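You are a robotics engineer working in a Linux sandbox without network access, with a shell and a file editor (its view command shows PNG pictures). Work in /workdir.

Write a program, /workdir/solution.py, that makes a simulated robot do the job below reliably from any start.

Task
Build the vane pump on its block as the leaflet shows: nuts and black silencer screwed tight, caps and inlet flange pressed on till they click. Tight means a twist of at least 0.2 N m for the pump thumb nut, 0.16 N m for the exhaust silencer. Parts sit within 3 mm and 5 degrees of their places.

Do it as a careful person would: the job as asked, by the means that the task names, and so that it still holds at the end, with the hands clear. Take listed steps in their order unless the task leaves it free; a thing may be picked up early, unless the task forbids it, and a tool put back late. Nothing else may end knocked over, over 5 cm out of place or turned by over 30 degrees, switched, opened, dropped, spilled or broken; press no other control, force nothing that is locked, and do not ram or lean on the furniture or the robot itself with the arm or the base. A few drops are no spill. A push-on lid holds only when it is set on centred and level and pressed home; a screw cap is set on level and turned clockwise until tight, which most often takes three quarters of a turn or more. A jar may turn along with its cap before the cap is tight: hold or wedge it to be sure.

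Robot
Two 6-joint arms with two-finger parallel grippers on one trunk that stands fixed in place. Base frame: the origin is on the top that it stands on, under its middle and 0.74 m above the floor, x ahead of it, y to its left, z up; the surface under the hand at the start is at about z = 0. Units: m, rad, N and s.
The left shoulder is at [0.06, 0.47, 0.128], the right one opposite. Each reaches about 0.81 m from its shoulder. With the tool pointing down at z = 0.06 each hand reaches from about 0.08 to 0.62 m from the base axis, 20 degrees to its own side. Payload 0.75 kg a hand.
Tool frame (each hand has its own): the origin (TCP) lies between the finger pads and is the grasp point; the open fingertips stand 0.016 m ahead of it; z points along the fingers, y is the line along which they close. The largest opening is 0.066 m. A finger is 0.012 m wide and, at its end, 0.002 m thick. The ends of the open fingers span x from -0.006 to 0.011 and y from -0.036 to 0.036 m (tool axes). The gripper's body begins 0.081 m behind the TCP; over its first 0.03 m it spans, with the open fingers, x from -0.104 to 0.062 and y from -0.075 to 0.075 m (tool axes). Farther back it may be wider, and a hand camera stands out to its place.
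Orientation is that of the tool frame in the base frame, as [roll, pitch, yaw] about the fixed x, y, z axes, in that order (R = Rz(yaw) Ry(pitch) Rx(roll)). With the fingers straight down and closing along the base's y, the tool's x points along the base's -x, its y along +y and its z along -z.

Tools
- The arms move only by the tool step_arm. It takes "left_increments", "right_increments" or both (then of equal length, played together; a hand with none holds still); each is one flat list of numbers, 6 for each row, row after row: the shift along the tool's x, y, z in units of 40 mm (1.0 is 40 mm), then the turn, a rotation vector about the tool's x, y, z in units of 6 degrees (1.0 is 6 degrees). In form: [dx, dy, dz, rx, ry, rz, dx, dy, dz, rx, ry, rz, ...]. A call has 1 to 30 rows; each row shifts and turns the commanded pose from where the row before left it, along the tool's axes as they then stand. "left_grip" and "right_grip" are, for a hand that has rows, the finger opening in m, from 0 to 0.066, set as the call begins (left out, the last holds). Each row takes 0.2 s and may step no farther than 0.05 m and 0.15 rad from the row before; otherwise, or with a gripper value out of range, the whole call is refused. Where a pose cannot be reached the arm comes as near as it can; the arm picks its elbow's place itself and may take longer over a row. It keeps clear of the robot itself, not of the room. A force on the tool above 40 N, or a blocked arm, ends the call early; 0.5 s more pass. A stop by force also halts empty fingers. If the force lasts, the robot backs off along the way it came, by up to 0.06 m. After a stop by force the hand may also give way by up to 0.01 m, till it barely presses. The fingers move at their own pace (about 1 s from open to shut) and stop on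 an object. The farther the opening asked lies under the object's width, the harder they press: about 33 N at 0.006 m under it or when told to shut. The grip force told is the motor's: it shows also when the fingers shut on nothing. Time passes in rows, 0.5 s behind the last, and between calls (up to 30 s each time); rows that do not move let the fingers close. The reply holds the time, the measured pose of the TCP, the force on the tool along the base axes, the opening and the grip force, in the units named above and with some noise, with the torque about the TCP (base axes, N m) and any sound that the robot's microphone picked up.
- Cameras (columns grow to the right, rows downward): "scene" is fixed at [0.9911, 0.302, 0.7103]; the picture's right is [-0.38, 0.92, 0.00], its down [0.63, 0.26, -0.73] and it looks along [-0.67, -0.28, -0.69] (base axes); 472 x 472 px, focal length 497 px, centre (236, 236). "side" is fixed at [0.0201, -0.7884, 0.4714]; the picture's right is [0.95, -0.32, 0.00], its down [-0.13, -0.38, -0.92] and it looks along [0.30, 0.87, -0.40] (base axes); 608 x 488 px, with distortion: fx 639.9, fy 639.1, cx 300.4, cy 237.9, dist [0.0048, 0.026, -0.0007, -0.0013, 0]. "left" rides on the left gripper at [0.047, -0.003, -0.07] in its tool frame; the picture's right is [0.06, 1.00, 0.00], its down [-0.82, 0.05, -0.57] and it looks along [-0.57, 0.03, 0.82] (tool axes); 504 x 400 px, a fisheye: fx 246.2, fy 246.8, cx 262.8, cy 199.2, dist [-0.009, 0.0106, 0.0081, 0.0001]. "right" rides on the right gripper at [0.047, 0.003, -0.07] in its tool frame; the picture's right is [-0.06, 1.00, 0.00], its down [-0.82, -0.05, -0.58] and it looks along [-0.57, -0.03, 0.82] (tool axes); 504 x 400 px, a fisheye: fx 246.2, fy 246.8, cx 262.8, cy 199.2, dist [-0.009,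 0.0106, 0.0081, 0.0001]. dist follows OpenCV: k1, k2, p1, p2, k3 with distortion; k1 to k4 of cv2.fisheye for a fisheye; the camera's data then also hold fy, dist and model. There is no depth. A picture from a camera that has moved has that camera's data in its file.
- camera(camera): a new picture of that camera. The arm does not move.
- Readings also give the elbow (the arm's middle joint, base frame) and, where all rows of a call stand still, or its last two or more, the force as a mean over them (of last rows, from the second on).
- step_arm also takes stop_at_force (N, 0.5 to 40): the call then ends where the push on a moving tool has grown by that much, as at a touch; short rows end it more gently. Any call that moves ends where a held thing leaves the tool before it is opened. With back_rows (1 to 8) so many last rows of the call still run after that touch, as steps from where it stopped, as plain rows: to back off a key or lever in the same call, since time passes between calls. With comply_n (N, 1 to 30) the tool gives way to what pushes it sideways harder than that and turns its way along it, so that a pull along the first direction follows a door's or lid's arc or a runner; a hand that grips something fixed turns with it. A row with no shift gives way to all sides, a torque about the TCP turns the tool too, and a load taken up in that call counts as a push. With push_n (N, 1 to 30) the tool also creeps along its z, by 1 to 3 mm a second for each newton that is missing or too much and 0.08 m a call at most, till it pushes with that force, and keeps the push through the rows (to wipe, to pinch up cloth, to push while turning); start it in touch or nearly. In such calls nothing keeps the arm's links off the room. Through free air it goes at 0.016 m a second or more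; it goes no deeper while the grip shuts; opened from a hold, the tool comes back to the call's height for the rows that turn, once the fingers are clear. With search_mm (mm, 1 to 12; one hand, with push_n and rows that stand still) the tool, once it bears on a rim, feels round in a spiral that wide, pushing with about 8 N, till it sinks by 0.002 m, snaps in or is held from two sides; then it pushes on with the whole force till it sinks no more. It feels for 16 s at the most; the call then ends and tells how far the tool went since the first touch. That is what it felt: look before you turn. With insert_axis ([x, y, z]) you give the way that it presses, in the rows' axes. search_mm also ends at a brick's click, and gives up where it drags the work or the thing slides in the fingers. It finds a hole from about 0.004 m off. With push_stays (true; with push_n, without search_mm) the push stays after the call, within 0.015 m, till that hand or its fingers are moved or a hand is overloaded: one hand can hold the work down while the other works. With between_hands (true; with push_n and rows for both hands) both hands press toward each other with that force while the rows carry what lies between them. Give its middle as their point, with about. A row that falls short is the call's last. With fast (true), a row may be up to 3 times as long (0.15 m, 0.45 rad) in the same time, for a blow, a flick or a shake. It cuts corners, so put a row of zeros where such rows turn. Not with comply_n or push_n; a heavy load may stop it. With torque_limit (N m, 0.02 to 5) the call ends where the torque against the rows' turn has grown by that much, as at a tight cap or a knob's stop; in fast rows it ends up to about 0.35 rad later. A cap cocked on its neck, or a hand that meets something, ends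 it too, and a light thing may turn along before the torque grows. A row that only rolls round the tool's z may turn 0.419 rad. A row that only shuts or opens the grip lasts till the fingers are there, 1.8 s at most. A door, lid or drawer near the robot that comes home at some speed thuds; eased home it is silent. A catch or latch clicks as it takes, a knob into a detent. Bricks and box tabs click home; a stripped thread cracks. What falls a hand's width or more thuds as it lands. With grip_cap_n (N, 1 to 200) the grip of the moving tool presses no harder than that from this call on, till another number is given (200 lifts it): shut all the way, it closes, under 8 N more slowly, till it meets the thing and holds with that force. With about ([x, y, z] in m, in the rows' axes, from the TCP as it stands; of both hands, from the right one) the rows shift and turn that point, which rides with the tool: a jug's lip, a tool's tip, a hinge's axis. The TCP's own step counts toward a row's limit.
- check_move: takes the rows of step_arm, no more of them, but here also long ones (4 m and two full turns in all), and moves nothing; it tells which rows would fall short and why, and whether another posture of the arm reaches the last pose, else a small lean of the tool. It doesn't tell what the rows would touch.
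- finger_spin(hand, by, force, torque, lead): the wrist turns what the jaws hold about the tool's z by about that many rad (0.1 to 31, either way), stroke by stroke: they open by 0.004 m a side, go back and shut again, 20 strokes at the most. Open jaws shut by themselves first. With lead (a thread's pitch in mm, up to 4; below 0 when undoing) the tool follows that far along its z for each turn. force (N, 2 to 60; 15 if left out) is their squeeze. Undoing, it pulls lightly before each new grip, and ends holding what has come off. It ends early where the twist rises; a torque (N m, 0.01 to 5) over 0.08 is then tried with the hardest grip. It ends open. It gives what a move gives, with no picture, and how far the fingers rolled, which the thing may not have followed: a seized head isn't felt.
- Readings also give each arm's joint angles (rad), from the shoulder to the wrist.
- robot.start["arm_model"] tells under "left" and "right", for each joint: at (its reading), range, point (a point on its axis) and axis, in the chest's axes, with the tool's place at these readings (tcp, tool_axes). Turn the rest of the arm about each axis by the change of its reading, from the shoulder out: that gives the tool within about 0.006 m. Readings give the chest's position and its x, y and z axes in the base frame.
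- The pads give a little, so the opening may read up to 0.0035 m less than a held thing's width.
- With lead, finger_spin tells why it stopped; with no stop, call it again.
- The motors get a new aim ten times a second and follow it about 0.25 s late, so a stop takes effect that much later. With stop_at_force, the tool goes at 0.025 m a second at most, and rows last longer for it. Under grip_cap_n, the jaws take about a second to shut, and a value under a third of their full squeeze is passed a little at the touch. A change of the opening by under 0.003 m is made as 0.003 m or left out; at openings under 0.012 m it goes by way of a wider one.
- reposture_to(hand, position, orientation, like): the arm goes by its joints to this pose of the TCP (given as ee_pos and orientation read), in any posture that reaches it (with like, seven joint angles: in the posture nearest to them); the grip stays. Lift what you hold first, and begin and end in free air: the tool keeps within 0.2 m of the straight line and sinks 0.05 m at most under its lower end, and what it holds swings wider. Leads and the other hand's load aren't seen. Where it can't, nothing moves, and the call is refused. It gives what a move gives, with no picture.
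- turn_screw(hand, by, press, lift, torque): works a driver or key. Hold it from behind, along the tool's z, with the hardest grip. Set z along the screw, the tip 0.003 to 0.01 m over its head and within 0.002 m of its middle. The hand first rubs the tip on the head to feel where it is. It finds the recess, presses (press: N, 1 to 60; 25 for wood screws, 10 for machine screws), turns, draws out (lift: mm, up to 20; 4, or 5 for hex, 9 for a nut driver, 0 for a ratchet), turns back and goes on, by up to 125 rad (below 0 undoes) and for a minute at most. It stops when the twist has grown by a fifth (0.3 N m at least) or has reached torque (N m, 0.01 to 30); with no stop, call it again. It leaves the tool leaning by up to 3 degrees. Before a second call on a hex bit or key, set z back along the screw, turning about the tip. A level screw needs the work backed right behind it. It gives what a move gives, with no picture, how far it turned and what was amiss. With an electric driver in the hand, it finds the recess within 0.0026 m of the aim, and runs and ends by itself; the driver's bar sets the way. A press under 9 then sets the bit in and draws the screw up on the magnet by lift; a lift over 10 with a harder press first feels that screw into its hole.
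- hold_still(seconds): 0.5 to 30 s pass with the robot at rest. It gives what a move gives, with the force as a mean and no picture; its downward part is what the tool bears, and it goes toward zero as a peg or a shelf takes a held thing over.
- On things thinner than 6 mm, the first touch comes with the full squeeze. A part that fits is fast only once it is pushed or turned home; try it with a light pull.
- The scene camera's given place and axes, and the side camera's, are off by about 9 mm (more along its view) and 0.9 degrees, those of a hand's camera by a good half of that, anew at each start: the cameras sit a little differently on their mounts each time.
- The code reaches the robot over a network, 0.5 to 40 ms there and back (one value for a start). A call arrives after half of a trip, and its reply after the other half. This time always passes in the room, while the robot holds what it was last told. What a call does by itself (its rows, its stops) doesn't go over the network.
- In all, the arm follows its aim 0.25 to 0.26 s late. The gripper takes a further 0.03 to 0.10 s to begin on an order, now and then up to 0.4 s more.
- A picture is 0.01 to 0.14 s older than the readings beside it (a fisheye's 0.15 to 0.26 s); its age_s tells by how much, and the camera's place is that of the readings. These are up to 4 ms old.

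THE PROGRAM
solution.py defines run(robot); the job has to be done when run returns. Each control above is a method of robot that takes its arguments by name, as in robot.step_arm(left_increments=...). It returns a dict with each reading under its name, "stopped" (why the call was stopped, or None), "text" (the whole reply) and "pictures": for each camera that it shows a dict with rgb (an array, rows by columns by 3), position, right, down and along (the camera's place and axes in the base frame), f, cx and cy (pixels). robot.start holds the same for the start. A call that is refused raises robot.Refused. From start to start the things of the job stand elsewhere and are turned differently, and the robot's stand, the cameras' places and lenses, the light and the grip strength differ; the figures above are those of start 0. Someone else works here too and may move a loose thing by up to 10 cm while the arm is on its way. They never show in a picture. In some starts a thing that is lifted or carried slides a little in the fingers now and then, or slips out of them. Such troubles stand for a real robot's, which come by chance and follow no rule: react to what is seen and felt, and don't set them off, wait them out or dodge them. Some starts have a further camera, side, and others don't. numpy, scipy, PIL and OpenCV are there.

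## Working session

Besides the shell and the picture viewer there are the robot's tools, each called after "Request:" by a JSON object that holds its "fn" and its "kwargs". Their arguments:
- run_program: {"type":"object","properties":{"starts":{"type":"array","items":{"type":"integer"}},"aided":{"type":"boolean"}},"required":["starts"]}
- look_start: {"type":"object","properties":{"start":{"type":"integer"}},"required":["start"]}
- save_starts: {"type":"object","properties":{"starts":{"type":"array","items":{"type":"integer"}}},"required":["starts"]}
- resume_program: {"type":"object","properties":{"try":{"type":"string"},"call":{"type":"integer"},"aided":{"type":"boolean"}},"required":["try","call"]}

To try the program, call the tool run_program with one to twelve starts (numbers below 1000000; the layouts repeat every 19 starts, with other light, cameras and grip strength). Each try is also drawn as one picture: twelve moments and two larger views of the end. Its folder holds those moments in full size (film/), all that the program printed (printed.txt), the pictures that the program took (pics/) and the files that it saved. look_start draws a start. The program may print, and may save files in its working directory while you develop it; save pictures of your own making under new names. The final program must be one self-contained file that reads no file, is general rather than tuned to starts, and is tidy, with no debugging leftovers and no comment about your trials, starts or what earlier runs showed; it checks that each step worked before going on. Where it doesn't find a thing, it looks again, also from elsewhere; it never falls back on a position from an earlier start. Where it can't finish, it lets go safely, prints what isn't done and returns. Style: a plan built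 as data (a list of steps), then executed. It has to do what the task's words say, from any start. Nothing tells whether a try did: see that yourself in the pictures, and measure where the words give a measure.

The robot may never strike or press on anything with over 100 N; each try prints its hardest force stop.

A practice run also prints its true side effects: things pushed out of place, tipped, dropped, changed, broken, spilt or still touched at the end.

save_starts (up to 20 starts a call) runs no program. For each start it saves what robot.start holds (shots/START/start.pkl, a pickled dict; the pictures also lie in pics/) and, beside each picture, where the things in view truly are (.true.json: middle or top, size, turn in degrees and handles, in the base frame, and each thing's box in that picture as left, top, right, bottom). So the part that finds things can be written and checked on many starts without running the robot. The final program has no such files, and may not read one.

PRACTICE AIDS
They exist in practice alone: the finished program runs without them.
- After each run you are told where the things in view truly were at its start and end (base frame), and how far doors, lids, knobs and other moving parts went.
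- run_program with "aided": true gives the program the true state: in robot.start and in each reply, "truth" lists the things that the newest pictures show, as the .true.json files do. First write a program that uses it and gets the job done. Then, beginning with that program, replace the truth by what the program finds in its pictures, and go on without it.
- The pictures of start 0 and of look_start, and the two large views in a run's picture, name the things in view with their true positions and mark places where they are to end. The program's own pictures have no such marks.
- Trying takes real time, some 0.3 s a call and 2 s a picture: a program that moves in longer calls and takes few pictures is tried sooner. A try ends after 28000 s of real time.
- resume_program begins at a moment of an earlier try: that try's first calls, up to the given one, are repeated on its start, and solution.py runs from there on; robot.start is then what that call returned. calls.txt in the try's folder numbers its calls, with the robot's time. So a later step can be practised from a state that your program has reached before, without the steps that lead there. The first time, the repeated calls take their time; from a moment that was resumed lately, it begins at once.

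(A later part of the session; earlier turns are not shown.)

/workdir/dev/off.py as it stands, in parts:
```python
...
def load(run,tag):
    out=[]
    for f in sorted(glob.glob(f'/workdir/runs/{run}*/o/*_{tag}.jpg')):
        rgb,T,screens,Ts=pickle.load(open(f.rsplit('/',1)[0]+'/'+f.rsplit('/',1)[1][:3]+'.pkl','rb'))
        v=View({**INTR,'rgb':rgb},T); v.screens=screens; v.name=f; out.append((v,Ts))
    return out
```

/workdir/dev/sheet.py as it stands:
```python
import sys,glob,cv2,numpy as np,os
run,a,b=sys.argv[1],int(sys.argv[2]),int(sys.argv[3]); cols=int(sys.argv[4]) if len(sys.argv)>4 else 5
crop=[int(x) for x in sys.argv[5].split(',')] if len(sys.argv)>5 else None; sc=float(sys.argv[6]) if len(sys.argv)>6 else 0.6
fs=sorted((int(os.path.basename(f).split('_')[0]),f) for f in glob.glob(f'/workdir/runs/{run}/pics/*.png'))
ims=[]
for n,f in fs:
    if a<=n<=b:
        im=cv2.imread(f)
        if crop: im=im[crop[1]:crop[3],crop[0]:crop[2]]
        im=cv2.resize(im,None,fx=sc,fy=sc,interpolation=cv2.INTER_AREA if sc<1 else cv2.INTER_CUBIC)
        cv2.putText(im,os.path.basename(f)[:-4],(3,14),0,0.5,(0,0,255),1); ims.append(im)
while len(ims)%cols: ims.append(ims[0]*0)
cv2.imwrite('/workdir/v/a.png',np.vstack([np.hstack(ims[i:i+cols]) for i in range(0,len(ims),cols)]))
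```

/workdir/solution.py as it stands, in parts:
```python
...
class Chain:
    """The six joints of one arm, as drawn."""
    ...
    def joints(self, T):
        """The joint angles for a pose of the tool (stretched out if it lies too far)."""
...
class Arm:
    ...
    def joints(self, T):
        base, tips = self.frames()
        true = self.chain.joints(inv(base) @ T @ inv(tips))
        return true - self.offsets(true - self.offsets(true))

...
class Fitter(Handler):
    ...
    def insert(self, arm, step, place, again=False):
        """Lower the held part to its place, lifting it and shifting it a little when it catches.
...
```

```bash
cd /workdir; ls runs/061_start341/pics/*.png | xargs -n1 basename | sort -n | tr '\n' ' ' | cut -c1-6000; echo; grep -n "check_move" runs/061_start341/calls.txt | tail -6
```

```text
000_left.png 000_right.png 000_scene.png 000_side.png 006_left.png 009_left.png 011_left.png 014_left.png 016_left.png 019_left.png 021_left.png 025_left.png 028_left.png 032_left.png 034_right.png 037_right.png 039_right.png 042_right.png 044_right.png 047_right.png 049_right.png 053_right.png 056_right.png 060_right.png 064_right.png 067_right.png 069_right.png 077_left.png 080_left.png 082_left.png 085_left.png 087_left.png 092_left.png 094_left.png 100_left.png 102_left.png 104_left.png 123_left.png 128_left.png 134_left.png 136_left.png 141_left.png 146_left.png 150_left.png 167_left.png 173_left.png 179_left.png 181_left.png 189_left.png 191_left.png 196_left.png 207_left.png 219_left.png 221_left.png 225_left.png 228_left.png 233_left.png 238_left.png 241_left.png 251_left.png 267_left.png 271_left.png 276_left.png 278_left.png 283_left.png 288_left.png 291_left.png 304_left.png 310_left.png 315_left.png 317_left.png 325_left.png 329_left.png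 334_left.png 346_left.png 351_left.png 357_right.png 359_right.png 366_right.png 369_right.png 372_right.png 385_right.png 390_right.png 396_left.png 398_left.png 406_left.png 408_left.png 411_left.png 419_left.png 431_left.png 435_left.png 437_left.png 444_left.png 449_left.png 452_left.png 459_left.png 474_left.png 481_right.png 483_right.png 489_right.png 492_right.png 496_right.png 508_right.png 513_right.png 517_right.png 519_right.png 524_right.png 527_right.png 531_right.png 538_right.png 541_right.png 546_right.png 548_right.png 550_right.png 553_left.png 578_left.png 600_left.png 621_left.png 644_left.png 666_left.png 688_left.png 712_left.png 717_right.png 719_right.png 726_right.png 728_right.png 741_left.png 743_left.png 750_left.png 752_left.png 755_left.png 762_left.png 765_left.png 770_left.png 773_left.png 775_left.png 777_left.png 801_left.png 822_left.png 848_left.png 871_left.png 894_left.png 922_left.png 927_left.png 929_left.png 935_left.png 938_left.png 951_right.png 953_right.png 959_right.png 964_right.png 974_right.png 976_right.png 983_right.png 986_right.png 990_right.png 996_right.png 999_right.png 1004_right.png 1006_right.png 1009_right.png 1013_left.png 1035_left.png 1056_left.png 1078_left.png 1086_left.png 1092_right.png 1094_right.png 1100_right.png 1103_right.png 1107_right.png 1110_right.png 1131_right.png 1133_right.png 1135_right.png 1138_left.png 1141_left.png 1144_left.png 1146_left.png 1150_left.png 1153_left.png 1158_right.png 1161_right.png 1163_right.png 1166_right.png 1170_left.png 1172_left.png 1174_left.png 1176_left.png 1178_left.png 1180_left.png 1182_left.png 1185_left.png 1187_left.png 1190_left.png 1192_right.png 1194_right.png 1196_right.png 1198_right.png 1200_right.png 1202_right.png 1204_right.png 1208_right.png 1210_right.png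 1213_right.png 1216_right.png 1218_right.png 1220_right.png 1226_left.png 1228_left.png 1230_left.png 1232_left.png 1234_left.png 1237_left.png 1239_left.png 1241_left.png 1243_left.png 1245_left.png 1247_left.png 1250_left.png 1253_left.png 1255_left.png 1258_left.png 1260_right.png 1262_right.png 1264_right.png 1266_right.png 1268_right.png 1270_right.png 1272_right.png 1275_right.png 1277_right.png 1280_right.png 1283_right.png 1285_right.png 1287_right.png 1293_left.png 1295_left.png 1297_left.png 1300_left.png 1302_left.png 1305_left.png 1307_left.png 1309_left.png 1311_left.png 1313_left.png 1315_left.png 1317_left.png 1320_left.png 1322_left.png 1325_left.png 1327_right.png 1329_right.png 1331_right.png 1333_right.png 1335_right.png 1337_right.png 1339_right.png 1342_right.png 1344_right.png 1347_right.png 1350_right.png 1352_right.png 1355_right.png 1361_left.png 1363_left.png 1365_left.png 1367_left.png 1369_left.png 1372_left.png 1374_left.png 1376_left.png 1378_left.png 1380_left.png 1382_left.png 1384_left.png 1387_left.png 1389_left.png 1392_left.png 1394_right.png 1396_right.png 1398_right.png 1400_right.png 1402_right.png 1404_right.png 1406_right.png 1409_right.png 1412_right.png 1415_right.png 1418_right.png 1420_right.png 1422_right.png 1428_left.png 1430_left.png 1432_left.png 1434_left.png 1436_left.png 1439_left.png 1441_left.png 1443_left.png 1445_left.png 1447_left.png 1449_left.png 1451_left.png 1454_left.png 1456_left.png 1459_left.png 1461_right.png 1463_right.png 1465_right.png 1467_right.png 1470_right.png 1472_right.png 1474_right.png 1477_right.png 1479_right.png 1482_right.png 1485_right.png 1487_right.png 1489_right.png 1495_left.png 1497_left.png 1499_left.png 1501_left.png 1503_left.png 1506_left.png 1508_left.png 1510_left.png 1512_left.png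 1514_left.png 1516_left.png 1518_left.png 1521_left.png 1523_left.png 1526_left.png 1529_right.png 1531_right.png 1533_right.png 1535_right.png 1537_right.png 1539_right.png 1541_right.png 1544_right.png 1546_right.png 1549_right.png 1552_right.png 1554_right.png 1556_right.png 1562_left.png 1564_left.png 1566_left.png 1568_left.png 1570_left.png 

890:890 1653.6 s check_move
891:891 1653.6 s check_move
913:913 1702.0 s check_move
914:914 1702.0 s check_move
1029:1029 1916.7 s check_move
1030:1030 1916.8 s check_move
```

View /workdir/runs/061_start341/film.png

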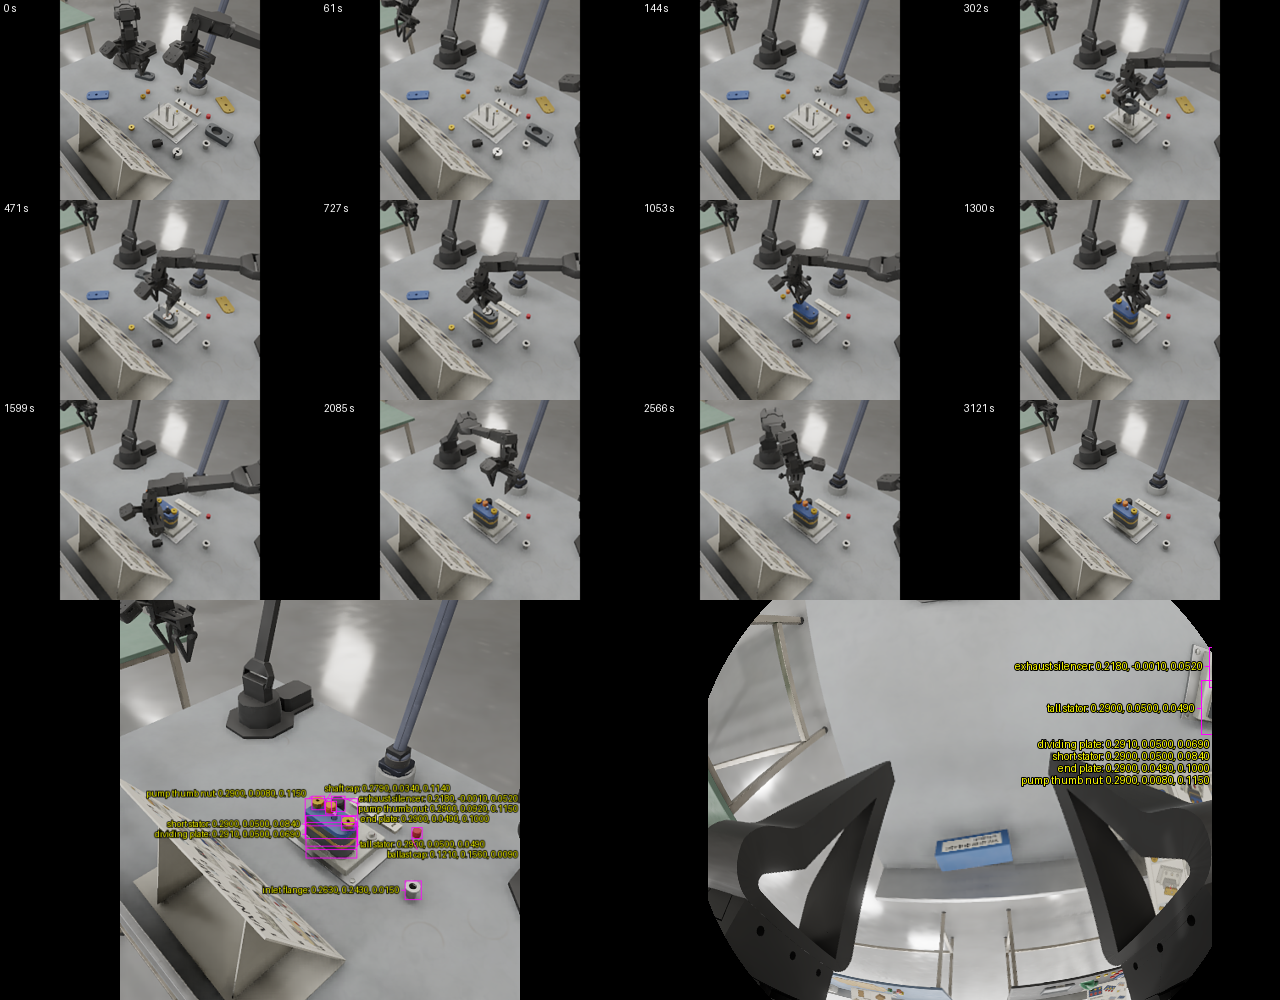

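```bash
cd /workdir; python3 dev/sheet.py 061_start341 1092 1140 3 110,90,410,330 1.4; sed -n 1028,1082p runs/061_start341/calls.txt | tr '\n' ';'
```

```text
1028 1916.7 s step_arm;1029 1916.7 s check_move;1030 1916.8 s check_move;1031 1922.5 s step_arm;1032 1922.5 s camera;1033 1924.8 s step_arm;1034 1924.8 s camera;1035 1927.1 s step_arm;1036 1928.8 s step_arm;1037 1930.5 s step_arm;1038 1931.9 s step_arm;1039 1934.6 s step_arm;1040 1934.6 s camera;1041 1941.3 s step_arm;1042 1943.2 s step_arm;1043 1943.2 s camera;1044 1946.4 s step_arm;1045 1948.5 s step_arm;1046 1950.5 s step_arm;1047 1950.5 s camera;1048 1952.9 s step_arm;1049 1955.0 s step_arm;1050 1955.0 s camera;1051 1956.2 s step_arm;1052 1957.4 s step_arm;1053 1959.7 s step_arm;1054 1961.5 s step_arm;1055 1962.3 s reposture_to;1056 1964.4 s step_arm;1057 1965.7 s step_arm;1058 1968.6 s step_arm;1059 1970.7 s step_arm;1060 1974.2 s step_arm;1061 1977.2 s step_arm;1062 1980.7 s step_arm;1063 1984.0 s step_arm;1064 1987.0 s step_arm;1065 1989.9 s step_arm;1066 1990.8 s step_arm;1067 1993.6 s step_arm;1068 1996.5 s step_arm;1069 1999.2 s step_arm;1070 1999.2 s camera;1071 2003.6 s step_arm;1072 2003.6 s camera;1073 2010.1 s step_arm;1074 2010.1 s camera;1075 2016.7 s step_arm;1076 2022.6 s step_arm;1077 2022.6 s camera;1078 2029.2 s step_arm;1079 2029.9 s step_arm;1080 2029.9 s camera;1081 2037.0 s step_arm;1082 2037.7 s step_arm;
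```

View /workdir/v/a.png

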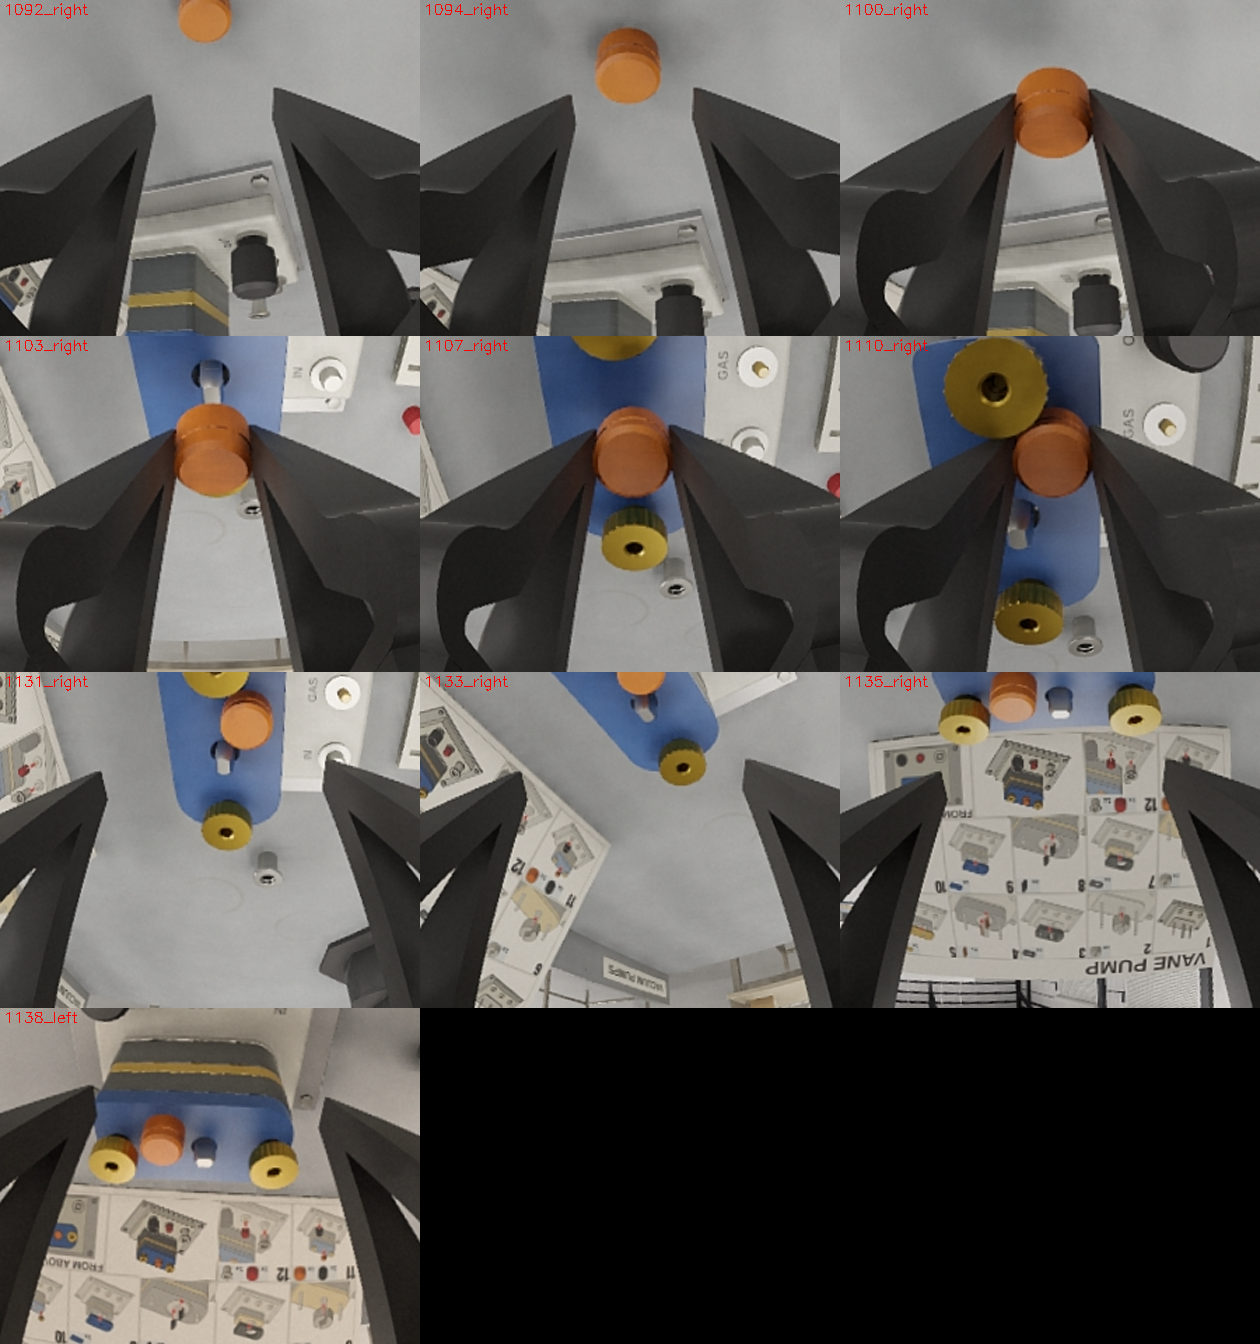

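```bash
cd /workdir; python3 - <<'E'
import json,numpy as np
np.set_printoptions(precision=4,suppress=True)
for n in (1100,1103,1107,1110,1131):
    j=json.load(open(f'runs/061_start341/pics/{n}_right.json'))
    print(n,{k:(np.round(v,4).tolist() if isinstance(v,list) else v) for k,v in j.items() if k in('position','right','down','along','age_s')})
E
cat src/d_arm.py
```

```text
1100 {'position': [0.1796, -0.234, 0.1086], 'right': [-0.9556, 0.2946, -0.0049], 'down': [0.1965, 0.6497, 0.7344], 'along': [0.2195, 0.7008, -0.6788], 'age_s': 0.201}
1103 {'position': [0.2907, -0.014, 0.2147], 'right': [-0.9983, 0.0574, -0.0035], 'down': [0.0369, 0.6866, 0.7261], 'along': [0.044, 0.7249, -0.6875], 'age_s': 0.225}
1107 {'position': [0.2872, -0.0051, 0.2138], 'right': [-0.9967, 0.0769, -0.0233], 'down': [0.0524, 0.8412, 0.5382], 'along': [0.0609, 0.5354, -0.8424], 'age_s': 0.207}
1110 {'position': [0.278, -0.0105, 0.2042], 'right': [-0.9971, 0.0718, -0.0238], 'down': [0.0549, 0.9027, 0.4268], 'along': [0.0521, 0.4242, -0.9041], 'age_s': 0.194}
1131 {'position': [0.2783, -0.0296, 0.2488], 'right': [-0.989, 0.0752, -0.1272], 'down': [-0.0208, 0.7816, 0.6234], 'along': [0.1463, 0.6192, -0.7715], 'age_s': 0.196}


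# ---------------------------------------------------------------- the arms

SHOULDER = np.array([0.06, 0.47, 0.128])
UPPER_ARM, ELBOW_OFFSET, FOREARM, HAND = 0.3, 0.05955, 0.3, 0.1998
LOWEST = np.array([-2.2, -1.7, 0.45, -2.0, 0.25, -3.0])
HIGHEST = np.array([2.9, 1.15, 2.95, 2.0, 2.15, 3.0])
ROW = np.r_[[0.04] * 3, [6 * DEG] * 3]


class Trouble(Exception):
    """Something went wrong that a new attempt may mend."""


class Moved(Trouble):
    """A part isn't where it was when the grasp was planned."""


class Chain:
    """The six joints of one arm, as drawn."""

    def __init__(self, side):
        self.sign = -1 if side == "left" else 1
        self.shoulder = SHOULDER * [1, -self.sign, 1]

    def links(self, q):
        """The tool's pose, and a point on each joint's axis with that axis."""
        s = self.sign
        waist = about_z(s * q[0])
        upper = waist @ about_y(q[1])
        fore = upper @ about_y(q[2])
        rolled = fore @ about_z(s * q[3])
        T = np.eye(4)
        T[:3, :3] = rolled @ about_y(q[4]) @ about_z(s * q[5])
        elbow = self.shoulder + upper @ [ELBOW_OFFSET, 0, UPPER_ARM]
        wrist = elbow + fore[:, 2] * FOREARM
        T[:3, 3] = wrist + T[:3, 2] * HAND
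        points = np.array([self.shoulder, self.shoulder, elbow, wrist, wrist, wrist])
        return T, points, np.array([(0, 0, s), waist[:, 1], waist[:, 1], s * fore[:, 2], rolled[:, 1], s * T[:3, 2]])

    def tool(self, q):
        return self.links(q)[0]

    def screws(self, q):
        """The twist of each joint about the base's origin, as columns."""
        _, points, axes = self.links(q)
        return np.c_[np.cross(points, axes), axes].T

    def joints(self, T):
        """The joint angles for a pose of the tool (stretched out if it lies too far)."""
        wrist = T[:3, 3] - T[:3, 2] * HAND - self.shoulder
        azimuth, radius = np.arctan2(wrist[1], wrist[0]), np.hypot(wrist[0], wrist[1])
        upper, slant = np.hypot(ELBOW_OFFSET, UPPER_ARM), np.arctan2(ELBOW_OFFSET, UPPER_ARM)
        bend = np.arccos(np.clip((wrist @ wrist - upper ** 2 - FOREARM ** 2) / (2 * upper * FOREARM), -1, 1))
        lean = np.arctan2(radius, wrist[2]) - np.arctan2(FOREARM * np.sin(bend), upper + FOREARM * np.cos(bend))
        M = (about_z(azimuth) @ about_y(lean + bend)).T @ T[:3, :3]
        return np.array([self.sign * azimuth, lean - slant, bend + slant, self.sign * np.arctan2(M[1, 2], M[0, 2]),
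                         np.arccos(np.clip(M[2, 2], -1, 1)), self.sign * np.arctan2(M[2, 1], -M[2, 0])])

    @staticmethod
    def levers(q):
        """How far the wrist stands out from the shoulder and from the elbow."""
        fore = FOREARM * np.sin(q[1] + q[2])
        return np.array([UPPER_ARM * np.sin(q[1]) + ELBOW_OFFSET * np.cos(q[1]) + fore, fore])


class Arm:
    """One arm. Joint angles are those that the motors read; poses are true ones, by way of
    `errors`: six joint offsets, two link flexes, the base's twist and the fingers' twist."""
    ERROR_SPREAD = np.r_[[0.015] * 3, [0.05] * 3, [0.015] * 2, [0.002] * 3, [0.004] * 3, [0.0003] * 3, [0.003] * 3]
    PLAY = np.array([0.0007, 0.0008, 0.001, 0.0015, 0.0015, 0.002])
    FLEX = np.array([0.0015, 0.002, 0.002, 0.007, 0.005, 0.012])

    def __init__(self, robot, side):
        self.robot, self.side, self.chain = robot, side, Chain(side)
        self.errors = np.zeros(20)
        self.mount = MOUNTS[side]
        self.held, self.stopped, self.sounds = None, None, ""
        self.read(robot.start)
        self.aim, self.drive, self.sag = self.q, np.zeros(6), np.zeros(6)

    def listen(self, reply):
        self.sounds += str(reply.get("heard", ""))
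        return reply

    def read(self, reply):
        T = np.eye(4)
        T[:3, :3] = Rotation.from_euler("xyz", reply[self.side + "_orientation"]).as_matrix()
        T[:3, 3] = reply[self.side + "_ee_pos"]
        self.q = self.chain.joints(T)
        self.gap, self.squeeze = reply[self.side + "_finger_gap"], reply[self.side + "_finger_force"]
        self.torque = T[:3, 2] @ reply[self.side + "_torque"]
        self.posture = list(reply[self.side + "_joint angles"])
        self.force = np.array(reply[self.side + "_ft_force"]) #DEV
        return self.listen(reply)

    # Between readings and true poses

    def offsets(self, q):
        return self.errors[:6] + np.r_[0, self.errors[6:8] * self.chain.levers(q), 0, 0, 0]

    def frames(self):
        return pose(self.errors[8:11], self.errors[11:14]), pose(self.errors[14:17], self.errors[17:20])

    def tool(self, q=None):
        q = self.q if q is None else q
        base, tips = self.frames()
        return base @ self.chain.tool(q + self.offsets(q)) @ tips

    def joints(self, T):
        base, tips = self.frames()
        true = self.chain.joints(inv(base) @ T @ inv(tips))
        return true - self.offsets(true - self.offsets(true))

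    def reaches(self, T):
        q = self.joints(T)
        return (q > LOWEST).all() and (q < HIGHEST).all()

    def error_rates(self, q):
        """How each of the errors moves the hand, as twists about the base's origin."""
        screws = self.chain.screws(q + self.offsets(q))
        return np.c_[screws, screws[:, 1:3] * self.chain.levers(q), np.eye(6), adjoint(self.tool(q))]

    # Moving against the joints' friction

    def friction(self, q):
        return np.array([3.0, 6 + 32 * self.chain.levers(q)[0], 9.5, 3.5, 4.5, 3.5]) * 0.001

    def command(self, q, drive):
        """The aim that holds the joints at q, each one about to slip the way of its drive (-1 to 1)."""
        weight = np.array([0, 63 * self.chain.levers(q)[0] - 6, 7, -1, 0.5, 0]) * 0.001
        return q - weight - self.sag + drive * self.friction(q)

    def rows(self, aims, stride, turn):
        rows, q, T = [], self.aim, self.chain.tool(self.aim)
        for aim in aims:
            step = twist(inv(T) @ self.chain.tool(aim))
            count = int(max(norm(step[:3]) / stride, norm(step[3:]) / turn, np.abs(aim - q).max() / turn)) + 1
            for share in np.arange(1, count + 1) / count:
                between = q + (aim - q) * share
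                T, before = self.chain.tool(between), T
                rows.append((twist(inv(before) @ T) / ROW, between))
            q = aim
        return rows

    def send(self, aims, grip=None, stride=0.042, turn=0.13, **options):
        """Step through these aims. Tells whether the arm went all the way."""
        rows = self.rows(aims, stride, turn)
        if turn > 0.14:
            options["fast"] = True
        if grip is not None:
            options[self.side + "_grip"] = float(np.clip(grip, 0, FULL_GAP))
        for first in range(0, len(rows), 30):
            batch = rows[first:first + 30]
            options[self.side + "_increments"] = [float(x) for row, _ in batch for x in row]
            reply = self.read(self.robot.step_arm(**options))
            self.stopped = reply["stopped"] or ("out of reach" if "out of reach" in reply["text"] else None)
            if self.stopped:
                trace('STOP',self.stopped[:90],self.force,self.q) #DEV
                self.restart()
                return False
            self.aim = batch[-1][1]
        return True

    def allows(self, path):
        """Whether the robot would follow these joint angles without meeting its own body."""
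        end = self.tool(path[-1])
        leeway = [self.joints(shift(x, y, -0.01) @ end) for x in (-0.006, 0.006) for y in (-0.006, 0.006)]
        aims = [self.command(q, 0) for q in path[::-len(path) // 24][::-1] + leeway]
        poses = [self.chain.tool(q) for q in (self.aim, *aims)]
        rows = [twist(inv(a) @ b) / ROW for a, b in zip(poses, poses[1:])]
        return "body" not in self.robot.check_move(**{self.side + "_increments": np.ravel(rows).tolist()})["text"]

    def follow(self, path, relax=True, **options):
        """Move along these joint angles, taking up the friction before each joint turns back."""
        aims, q, drive = [], self.q, self.drive
        for goal in path:
            turned = np.clip(drive + (goal - q) / 0.002, -1, 1)
            if np.abs(turned - drive).max() > 0.5:
                aims.append(self.command(q, turned))
            aims.append(self.command(goal, turned))
            q, drive = goal, turned
        if relax:
            aims += [aims[-1]] * 3 + [self.command(q, 0)]
        start = self.q
        if not self.send(aims, **options):
            return False
        self.drive = np.zeros(6) if relax else drive
        self.sag += 0.3 * relax * np.clip(self.q - q, -0.01, 0.01) * (np.abs(q - start) > 0.01)
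        return True

    def line(self, T, step=0.012):
        """Joint angles along the straight way from the tool's pose to T."""
        start = self.tool()
        way = twist(inv(start) @ T)
        count = int(max(norm(way[:3]) / step, norm(way[3:]) / 0.1)) + 1
        shares = np.arange(1, count + 1) / count
        return [self.joints(start @ pose(way[:3] * share, way[3:] * share)) for share in shares]

    def grip(self, gap, **options):
        """Set the fingers' opening (0 to squeeze), and wait for them."""
        for _ in range(3):
            self.send([self.aim] * 2, grip=gap, **options)
            if abs(self.gap - gap) < 0.003 if gap else self.squeeze > 10:
                break

    def relax(self):
        """Stop pushing on whatever the tool touches."""
        self.drive = np.zeros(6)
        self.send([self.command(self.q, 0)])

    def restart(self):
        """Give the arm a known aim that holds it where it is; after a stop the robot has set its own."""
        aim, self.aim, self.drive = self.command(self.q, 0), self.q, np.zeros(6)
        T = self.chain.tool(aim)
        with suppress(self.robot.Refused):
            self.read(self.robot.reposture_to(hand=self.side, position=T[:3, 3].tolist(), like=self.posture,
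                                              orientation=Rotation.from_matrix(T[:3, :3]).as_euler("xyz").tolist()))
            self.aim = aim

    def part(self):
        """The pose of the part in the hand; `held` has it in the tool's frame."""
        return self.tool() @ self.held.T

    def grips(self):
        width = self.held.grip.width
        return max(width - 0.006, 0.0012) < self.gap < width + 0.003 and "left the tool" not in str(self.stopped)

    def check_grip(self):
        if self.held and not self.grips():
            raise Trouble(f"the {self.held.kind.name} isn't between the fingers")

    def clicked(self):
        """Whether a catch was heard to take, and not to come free since."""
        return max(self.sounds.rfind("snap"), self.sounds.rfind("click")) > self.sounds.rfind("pop")

    def picture(self):
        return self.listen(self.robot.camera(camera=self.side))["pictures"][self.side]

    def view(self, picture, q=None):
        tool = self.tool(q)
        view = View(picture, tool @ self.mount)
        view.screens = bodies(fingers(round(self.gap / MM)), tool)
        return view

    def find_mount(self, pictures):
        """Where the camera sits on the hand, from the fingers' edges in pictures with this opening."""
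        views, shape = [View(p, MOUNTS[self.side]) for p in pictures], finger_edges(self.gap)
        spread = [0.005] * 3 + [0.006] * 3
        starts = [np.eye(4)] + [pose(sign * 0.006 * axis) for axis in np.eye(3) for sign in (1, -1)]
        fit = max((fit_shape(views, shape, np.eye(4), spread, (20, 12, 6, 3, 2), start) for start in starts),
                  key=lambda fit: fit.support)
        self.mount = inv(fit.T) @ MOUNTS[self.side]


class Calibration:
    """The block's place and the arms' errors, solved from pictures of the block."""

    def __init__(self, arms, block):
        self.arms, self.block = arms, block
        self.covariance = None

    def solve(self, sightings, rounds=4):
        prior = np.r_[Arm.ERROR_SPREAD, Arm.ERROR_SPREAD, 0.1, 0.1, 0.5] ** -2.0
        floor = np.diag(np.r_[[0.2 * MM] * 3, [0.08 * DEG] * 3] ** 2)
        for _ in range(rounds):
            information = np.diag(prior)
            pull = -prior * np.r_[self.arms[0].errors, self.arms[1].errors, 0, 0, 0]
            to_block = adjoint(inv(self.block))
            for arm, q, view, fit in sightings:
                miss = twist(inv(self.block) @ arm.tool(q) @ arm.mount @ inv(view.T) @ fit.T)
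                own = to_block @ arm.error_rates(q)
                weight = np.linalg.inv(2 * fit.covariance + floor + (own[:, :6] * Arm.PLAY ** 2) @ own[:, :6].T)
                weight /= 1 + miss @ weight @ miss / 12
                rates = np.zeros((6, 43))
                rates[:, 20 * self.arms.index(arm):][:, :20] = own
                rates[[0, 1, 5], [40, 41, 42]] = -1
                information += rates.T @ weight @ rates
                pull -= rates.T @ weight @ miss
            self.covariance = np.linalg.inv(information)
            step = self.covariance @ pull
            for index, arm in enumerate(self.arms):
                arm.errors = arm.errors + step[20 * index:][:20]
            self.block = self.block @ shift(*step[40:42]) @ turn_z(step[42])

    def doubt(self, arm, q):
        """The covariance of the block's pose as this arm's camera should see it from these joint angles."""
        own = adjoint(inv(self.block)) @ arm.error_rates(q)
        rates = np.zeros((6, 43))
        rates[:, 20 * self.arms.index(arm):][:, :20] = own
        rates[[0, 1, 5], [40, 41, 42]] = -1
        return (2 * rates @ self.covariance @ rates.T + (own[:, :6] * Arm.FLEX ** 2) @ own[:, :6].T
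                + np.diag(np.r_[[0.5 * MM] * 3, [0.1 * DEG] * 3] ** 2))
```

```bash
cd /workdir; python3 - <<'E'
import json,numpy as np
from scipy.spatial.transform import Rotation as R
np.set_printoptions(precision=4,suppress=True)
M=np.array([[-0.06,1,0],[-0.82,-0.05,-0.58],[-0.57,-0.03,0.82]]).T
u,s,v=np.linalg.svd(M);M=u@v
import sys; sys.path.insert(0,'/workdir')
import solution as S
ch=S.Chain('right')
for n in (1092,1094,1100,1103,1107,1110,1131):
    j=json.load(open(f'runs/061_start341/pics/{n}_right.json'))
    C=np.array([j['right'],j['down'],j['along']]).T
    Rt=C@M.T; p=np.array(j['position'])-Rt@[0.047,0.003,-0.07]
    T=np.eye(4);T[:3,:3]=Rt;T[:3,3]=p
    print(n,p,Rt[:,2],ch.joints(T))
E
cat dev/z7.py; sed -n 1,60p dev/dbg.py
```

```text
1092 [ 0.1988 -0.1747  0.0799] [ 0.067   0.1843 -0.9806] [ 1.1191 -0.0936  2.2129  0.0274  0.826  -0.2195]
1094 [ 0.1981 -0.1774  0.0439] [ 0.0656  0.1899 -0.9797] [ 1.1147 -0.027   2.2831  0.0391  0.685  -0.2373]
1100 [ 0.1981 -0.176   0.0502] [ 0.0688  0.2003 -0.9774] [ 1.1153 -0.0434  2.2781  0.0411  0.6954 -0.2446]
1103 [0.2947 0.046  0.1555] [ 0.0168  0.1993 -0.9797] [ 1.1185  0.6562  0.8414  0.0726  1.456  -0.4555]
1107 [0.2926 0.0387 0.1419] [ 0.0217 -0.0446 -0.9987] [ 1.1554  0.9506  0.3242 -0.04    1.8986 -0.4092]
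1110 [0.2827 0.0238 0.1273] [ 0.0131 -0.171  -0.9853] [ 1.1759  0.9824  0.3214 -0.0853  1.9903 -0.409 ]
1131 [0.291  0.0213 0.1828] [ 0.1337  0.0582 -0.9893] [ 1.1681  0.6298  0.7903 -0.1004  1.6146 -0.3999]

def run(robot):
    robot=ROBOT[0]=Counting(robot)
    RUN,N,K=[('047_start256',190,3),('047_start257',404,8),('047_start255',455,8)][CASE]
    F=restore(robot,RUN,N); step=PLAN[K]
    for a in F.arms: a.read(robot.start)
    F.carry_out(step); print(true_yaws())
CASE=0


import pickle,time,os
np.set_printoptions(precision=2,suppress=True,linewidth=170)
SC=np.array([1000,1000,1000,57.3,57.3,57.3])
COUNT=[0]
def overlay(view,items,scale=2):
    im=cv2.resize(view.rgb[:,:,::-1],None,fx=scale,fy=scale,interpolation=cv2.INTER_CUBIC)
    for k,(shape,T) in enumerate(items):
        pts,tg,piece,w,seen=visible_edges(shape,apply(inv(T),view.T[:3,3]))
        P=apply(T,pts[seen]); P=P[view.sees(P)]
        for u in (view.project(P)+0.5)*scale-0.5: cv2.circle(im,(int(u[0]*16),int(u[1]*16)),8,[(0,0,255),(0,255,0),(255,0,255),(255,255,0)][k%4],-1,cv2.LINE_AA,4)
    return im
def note(tag,view,items=()):
    COUNT[0]+=1; os.makedirs('o',exist_ok=True)
    cv2.imwrite(f'o/{COUNT[0]:03d}_{tag.replace(" ","_")}.jpg',overlay(view,items),[1,88])
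    pickle.dump((view.rgb,view.T,view.screens,[T for _,T in items]),open(f'o/{COUNT[0]:03d}.pkl','wb'))
    return COUNT[0]
class Counting:
    def __init__(s,robot): s.r=robot; s.n=0; s.t=0; s.truth=None; s.start=robot.start; s.Refused=robot.Refused
    def __getattr__(s,name):
        if name.startswith('__'): raise AttributeError(name)
        f=getattr(s.r,name)
        def call(*a,**k):
            s.n+=1; r=f(*a,**k); s.t=r.get('time_s',s.t); s.truth=r.get('truth') or s.truth
            extra={key:v for key,v in r.items() if not key.startswith(('left_','right_','chest')) and 'joints allow' not in key and key not in ('taken','text','truth','pictures','time_s','stopped','every row is in reach','arm_model','stops so far')}
            if extra or r.get('stopped'): trace('REPLY',name,r.get('stopped'),str(extra)[:600])
            with open('replies.txt','a') as o: print(s.n,name,{a:b for a,b in k.items() if 'incr' not in a},' | '.join(l for l in r['text'].split('\n') if not l.startswith(('left_','right_','chest','time_s')) and 'joints allow' not in l)[:900],file=o)
            return r
        return call
def upgrade(F):
    F.__class__=Builder
    old,F.bench.built=F.bench.built,[]
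    for p in old: F.bench.build_in(p)
    return F
class Keep(pickle.Pickler):
    def persistent_id(s,o):
        if isinstance(o,Counting): return ('robot',)
        if isinstance(o,type) and globals().get(o.__name__) is o: return ('global',o.__name__)
        if isinstance(o,Kind):
            for k,v in globals().items():
                if v is o: return ('global',k)
def checkpoint(state,robot):
    os.makedirs('ck',exist_ok=True); Keep(open(f'ck/{robot.n}.pkl','wb')).dump(state); trace('CHECKPOINT')
def restore(robot,run,n):
    import glob
    class Load(pickle.Unpickler):
        def persistent_load(s,p): return robot if p[0]=='robot' else globals()[p[1]]
    robot.n=n
    return Load(open(glob.glob(f'/workdir/runs/{run}*/ck/{n}.pkl')[0],'rb')).load()
ROBOT=[None]
def trace(*a):
    with open('trace.txt','a') as f: print(f'[{ROBOT[0].n if ROBOT[0] else 0}]',*[str(x).replace('np.float64','').replace('array','') for x in a],file=f)
WIGGLE=[]
def true_yaws():
    return [(t['name'][:7],t.get('yaw'),t.get('tilt')) for t in (ROBOT[0].truth or []) if ('rotor' in t['name'] or 'vane' in t['name'] or 'block' in t['name']) and t.get('centre',[0,0,1])[2]>0.03 ]
```

```bash
cd /workdir; ls dev | tr '\n' ' '; cat src/c_parts.py; python3 dev/sheet.py 061_start341 1100 1110 4 220,130,310,220 3.5
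```

```text
around.sh b1.py b2.pkl b2.py b3.pkl b3.py b4.pkl b4.py bench_100.pkl bench_101.pkl bench_102.pkl bench_103.pkl bench_104.pkl bench_105.pkl bench_106.pkl bench_107.pkl bench_108.pkl bench_109.pkl bench_110.pkl bench_111.pkl bench_112.pkl bench_113.pkl bench_114.pkl bench_115.pkl bench_116.pkl bench_117.pkl bench_118.pkl blk.py build.py cam0.py cm.py crop.py crop2.py crop3.py dbg.py drop.py drops.py ed.py f0.py f1.py f2.py ins.py k1.py k2.py k3.py kin.py lay.py lib0.py mk.sh mont.py off.py p1.py p2.py p3.py p4.py par.sh plot.py r1.py r2.py r3.py r4.py r5.py r6.py r7.py r8.py r9.py sh1.py sheet.py show.py small.pkl so.py spin.py spin2.py stat.py sv.py sv0.py sv1.py sv10.py sv11.py sv12.py sv13.py sv2.py sv3.py sv4.py sv5.py sv6.py sv7.py sv8.py sv9.py sv_100.pkl sv_101.pkl sv_102.pkl sv_103.pkl sv_104.pkl sv_105.pkl sv_106.pkl sv_107.pkl sv_108.pkl sv_109.pkl sv_110.pkl sv_111.pkl sv_112.pkl sv_113.pkl sv_114.pkl sv_115.pkl sv_116.pkl sv_117.pkl sv_118.pkl t1.py t2.py t3.py t4.py tools.py tr.sh vs.py vs2.py vs3.py vs4.py vs5.py wall.py x0.py x1.py x2.py x3.py x4.py x5.py x6.py x7.py y0.py y1.py y2.py y3.py yaw.py z1.py z2.py z3.py z4.py z5.py z6.py z7.py z8.py z9.py 

# ---------------------------------------------------------------- the pump (sizes in mm)

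PAD_X, PAD_TOP, STUD_TOP, SHAFT_TOP = 29.2, 34.0, 113.3, 119.3
STUD_Y, SHAFT_Y, BORE_Y = 42.0, 6.0, 9.5
PORT_X, PORT_Y, PORT_FOOT = -43.0, 51.1, 32.6
RACK_X, RACK_FOOT, RACK_TOP = -120.9, 4.0, 10.6

BLOCK_SHAPE = [
    Prism(rounded(70.5, 100.7, step=2.5), 0, 5.9, "t"),
    Prism(rounded(65, 73.75, 4, step=2.5), 5.9, 26.2, "t"),
    Prism(rounded(63.6, 72.8, 4, step=2.5), 5.9, 6.9, "b"),
    Prism(rounded(28.75, 54.9, [20.6, 20.6, 7.2, 7.2], (PAD_X, 0), step=2), 26.2, PAD_TOP, "t"),
    Prism(rounded(14.15, 70, 0, (RACK_X, 0), step=2.5), 0, RACK_TOP, "t"),
    Prism(flatted(6, 4, (PAD_X, SHAFT_Y)), PAD_TOP, 116.5, "bs"),
    Prism(flatted(4.0, 2.7, (PAD_X, SHAFT_Y)), 116.5, SHAFT_TOP, "t"),
    *[prism for y in (STUD_Y, -STUD_Y) for prism in (
        Prism(circle(2.9, (PAD_X, y)), PAD_TOP, 103.5, "s"),
        Prism(circle(2.15, (PAD_X, y)), 103.5, STUD_TOP, "ts"))],
    *[prism for y, radius, top in ((PORT_Y, 6.0, 42.8), (0, 3.5, 42.8), (-PORT_Y, 3.7, 38.6)) for prism in (
        Prism(circle(12, (PORT_X, y)), 26.2, PORT_FOOT, "t"),
        Prism(circle(radius, (PORT_X, y)), PORT_FOOT, top))]]


def plate_shape(height, bore, bore_y):
    holes = [circle(3.85, (0, STUD_Y)), circle(3.85, (0, -STUD_Y)), circle(bore, (0, bore_y))]
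    outline = rounded(28, 54, [20.4, 20.4, 6.4, 6.4])
    return [Prism(outline, 0, height), *[Prism(hole, 0, height, "th") for hole in holes]]


def rotor_shape(height):
    slots = [rounded(8, 2.38, 0, (x, 0), step=1) for x in (15.65, -15.65)]
    holes = [flatted(6.45, 4.35), *[slot[np.abs(slot[:, 0]) < 18.1 * MM] for slot in slots]]
    return [Prism(circle(18.5), 0, height), *[Prism(hole, 0, height, "th") for hole in holes]]


class Grip:
    """Where the pads close on a part: on this width, this high up, with the hand at one of these yaws,
    and this far `aside` of the point `at`. An `endwise` grip closes on the part's two ends, and
    a `hooked` one has a finger in the part's bore. Where the camera sees the part `edge_on`, that
    gives the edges to go by."""

    def __init__(self, width, height, sides=(0,), aside=0, at=(0, 0), endwise=False, hooked=False, edge_on=None):
        self.width, self.aside, self.middle = width * MM, aside * MM, np.r_[at, height] * MM
        self.sides, self.endwise, self.hooked, self.edge_on = sides, endwise, hooked, edge_on
        self.openings = [min(max(self.width + spare, 0.013), FULL_GAP) for spare in (0.013, 0.008, 0.005)]


class Kind:
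    """A kind of thing; its frame lies in the middle of its foot. Of a part: `period` is the turn after
    which it looks the same (0 if round), `tint` the least and most of its redness, blueness and lightness
    against the table, `rests` the ways it can lie (turns about x and y in degrees, the likeliest first)
    and `leans` the ways it may lean on other things. It is built in with the first of its `grips`;
    its `spares` only serve to get it out of a tight spot."""

    def __init__(self, name, shape, period=0, tint=None, rests=(), grips=(), spares=(), leans=()):
        self.name, self.shape, self.solid = name, shape, Solid(shape)
        self.period, self.tint, self.grips, self.height = period, tint, grips, self.solid.high[2]
        self.spares = [*spares, Grip(self.height / MM, self.height / MM / 2, endwise=True)]
        self.top = [Prism(prism.outline, prism.z1 / MM, prism.z1 / MM, "t") for prism in shape
                    if isinstance(prism, Prism) and prism.z1 > self.height - 0.003]
        self.rests, self.leans = ([self.rest(turn_x(x * DEG) @ turn_y(y * DEG)) for x, y in turns]
                                  for turns in (rests, leans))

    def rest(self, R):
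        centred = R @ shift(z=-self.height / 2)
        return shift(z=-lowest(self.solid, centred)) @ centred


def plate(name, height, held_at, bore, bore_y, tint):
    spares = [Grip(56, height, ACROSS, at=(0, y)) for y in (0, 22, -22)]
    if bore > 15:
        spares += [Grip(28.5 - bore, height - 3, ACROSS, at=(side * (28 + bore) / 2, bore_y), hooked=True)
                   for side in (1, -1)]
    leans = [(0, 25), (0, -25), (15, 0), (-15, 0), (0, 55), (0, -55), (0, 90)]
    grips = [Grip(56, held_at, ACROSS)]
    return Kind(name, plate_shape(height, bore, bore_y), 2 * np.pi, tint, FLAT, grips, spares, leans)


def vane(name, height, held_at, tint):
    outline = rounded(6.5, 2, step=1)
    ends = [Wire((x, -1.5, z), (x, 1.5, z), 4, weight=3) for x in (6.5, -6.5) for z in (0, height)]
    edges = [Prism(outline, 0, height, weight=0.3), *ends]
    grips = [Grip(4, held_at, aside=1.5, edge_on=edges), Grip(13, 0.58 * height, (90,))]
    spares = [Grip(13, 3, (90,)), Grip(13, height - 3, (90,)), *[Grip(4, z, edge_on=edges) for z in (3, height / 2)]]
    return Kind(name, [Prism(outline, 0, height)], np.pi, tint, FALLEN, grips, spares)


GREY = ((-0.07, -0.1, -1.0), (0.07, 0.08, 0.6))
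BLACK = ((-0.1, -0.1, -2.0), (0.1, 0.1, -0.2))
BRASS = ((0.0, -1.3, -1.2), (0.26, -0.1, 0.5))
BLUE = ((-0.5, 0.08, -0.8), (-0.04, 0.6, 0.3))
ORANGE = ((0.17, -1.1, -0.9), (0.6, -0.15, 0.3))
BROWN = ((0.1, -1.1, -1.5), (0.7, -0.08, 0.2))
RED = ((0.2, -0.14, -1.2), (1.2, 0.14, 0.2))
FLAT, ROLLING, ANYHOW = [(0, 0)], [(0, 0), (0, 90)], [(0, 0), (0, 90), (0, 180)]
FALLEN = [(90, 0), (0, 90), (0, 0)]
ALL_ROUND, ACROSS = range(0, 180, 15), (90, 270)

TALL_ROTOR = Kind("tall rotor", rotor_shape(30), np.pi, GREY, ROLLING, [Grip(37, 14, ALL_ROUND)])
SHORT_ROTOR = Kind("short rotor", rotor_shape(20), np.pi, GREY, ROLLING, [Grip(37, 10, ALL_ROUND)])
TALL_STATOR = plate("tall stator", 30, 16, 22.3, BORE_Y, GREY)
SHORT_STATOR = plate("short stator", 20, 11, 22.3, BORE_Y, GREY)
DIVIDING_PLATE = plate("dividing plate", 10, 7.5, 7, SHAFT_Y, BRASS)
END_PLATE = plate("end plate", 12, 8, 7, SHAFT_Y, BLUE)
BROWN_VANE, BLACK_VANE = vane("brown vane", 29, 26.5, BROWN), vane("black vane", 19, 17.5, BLACK)
NUT = Kind("pump thumb nut", [Prism(circle(12.5), 8.2, 18), Prism(circle(7), 0, 8.2, "bs"),
                              Prism(circle(4), 0, 18, "tbh")], 0, BRASS, ANYHOW + [(0, 56.1)], [Grip(25.5, 11)])
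SILENCER = Kind("exhaust silencer", [Prism(circle(15.9), 9, 36), Prism(circle(10.6), 0, 9, "bs"),
                                     Prism(circle(12.9), 36, 40, "t"), Prism(circle(5.2), 0, 9, "bh")],
                0, BLACK, [(0, 90), (0, 0), (0, 180)], [Grip(32, 28)])
SHAFT_CAP = Kind("shaft cap", [Prism(circle(10.4), 0, 17), Prism(circle(6.5), 0, 9, "bh")],
                 0, ORANGE, ANYHOW, [Grip(22, 10)])
BALLAST_CAP = Kind("ballast cap", [Prism(circle(9.4), 0, 18), Prism(circle(4), 0, 9, "bh")],
                   0, RED, ANYHOW, [Grip(20, 11)])
FLANGE = Kind("inlet flange", [Prism(circle(14.6), 27, 30, "t"), Prism(circle(14.6), 27, 27, "b"),
                               Prism(circle(10.2), 0, 27, "bs"), Prism(circle(7.4), 0, 30, "tbh")],
              0, GREY, [(0, 0), (0, 80.5), (0, 180), (0, 90)], [Grip(30, 28), Grip(21, 11)])
SCATTERED = [TALL_STATOR, SHORT_STATOR, DIVIDING_PLATE, END_PLATE, TALL_ROTOR, SHORT_ROTOR, SILENCER, FLANGE,
             NUT, NUT, SHAFT_CAP, BALLAST_CAP]
RACKED = [(BROWN_VANE, 54), (BROWN_VANE, 18), (BLACK_VANE, -18), (BLACK_VANE, -54)]


# ---------------------------------------------------------------- what else is in the way (mm)

def box(x, y, z):
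    return np.array([(a, b, c) for a in x for b in y for c in z], float)


BLOCK = Kind("block", BLOCK_SHAPE)
LEAFLET = Kind("leaflet", [
    Wire((0, -213, 0), (0, 213, 0), 60), Wire((133, -213, 241), (133, 213, 241), 60),
    *[Wire((0, y, 0), (147, y, 266), 48) for y in (213, -213)],
    Lump(np.r_[box((1, 200), (-212, 212), (0,)), box((148, 155), (-212, 212), (266,))])])
BACK_WALL = Kind("back wall", [Lump(box((428, 460), (-750, 750), (0, 140)))])
GREASE_BOX = Kind("grease box", [Lump(box((312, 390), (-605, -442), (0, 60)))])
TRUNK = Kind("trunk", [Prism(circle(51, step=4), 0, 65), Prism(circle(38, step=4), 65, 135),
                       Lump(np.r_[box((-25, 25), (-25, 25), (135,)), box((-150, 0), (-25, 25), (400,))])])
ARM_FOOT = Kind("arm's foot", [Prism(circle(104, step=6), 0, 25), Prism(circle(80, step=6), 25, 200)])


# ---------------------------------------------------------------- the hand (tool frame, mm)

DOWN = turn_y(np.pi)
MOUNTS = {"left": pose((0.047, -0.003, -0.0692), (-0.4900, -0.4622, 1.4605)),
          "right": pose((0.0475, 0.003, -0.0705), (-0.4688, -0.4988, 1.5755))}
FINGER_EDGES = [((7.2, 0, 16), (-0.6, 0, 16), 8), ((-2.2, 0.2, 14), (-23.3, 6.1, -44), 48),
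                ((8.6, 2.8, 14), (13.8, 14.3, -12), 24), ((13.8, 14.3, -12), (17.35, 22.3, -30), 24)]
FINGER_CORNERS = [
    np.r_[box((-1.6, 8.2), (0, 2), (16,)), box((-11.6, 13.8), (2.8, 14.3), (-12,)),
          box((-20.5, 19), (5.3, 25), (-37,)), box((-26.5, 19), (7, 27), (-52,)), box((-24, 19), (7.5, 27), (-60,))],
    np.r_[box((19,), (6, 25), (-38,)), box((26.5,), (6, 25.5), (-46.5,)), box((28,), (7, 26.5), (-53,)),
          box((-18, 24), (7.5, 27), (-59,)), box((-18, 20), (8, 27), (-80,))]]
BODY = [Lump(corners) for corners in (
    box((-35, 30), (-80, 80), (-120, -74)), box((-111, -30), (-33, 33), (-140, -76)),
    box((20, 66), (-16, 16), (-90, -57)), box((-40, 40), (-40, 40), (-230, -115)))]


def finger_edges(gap):
    apart = np.array([0, gap / MM / 2, 0])
    return [Wire((a + apart) * (1, side, 1), (b + apart) * (1, side, 1), count)
            for a, b, count in FINGER_EDGES for side in (1, -1)]


@lru_cache(None)
def fingers(gap_mm):
    return [Lump((corners + (0, gap_mm / 2, 0)) * (1, side, 1)) for corners in FINGER_CORNERS for side in (1, -1)]


@lru_cache(None)
def hand(gap_mm):
    return Solid(fingers(gap_mm) + BODY)
```

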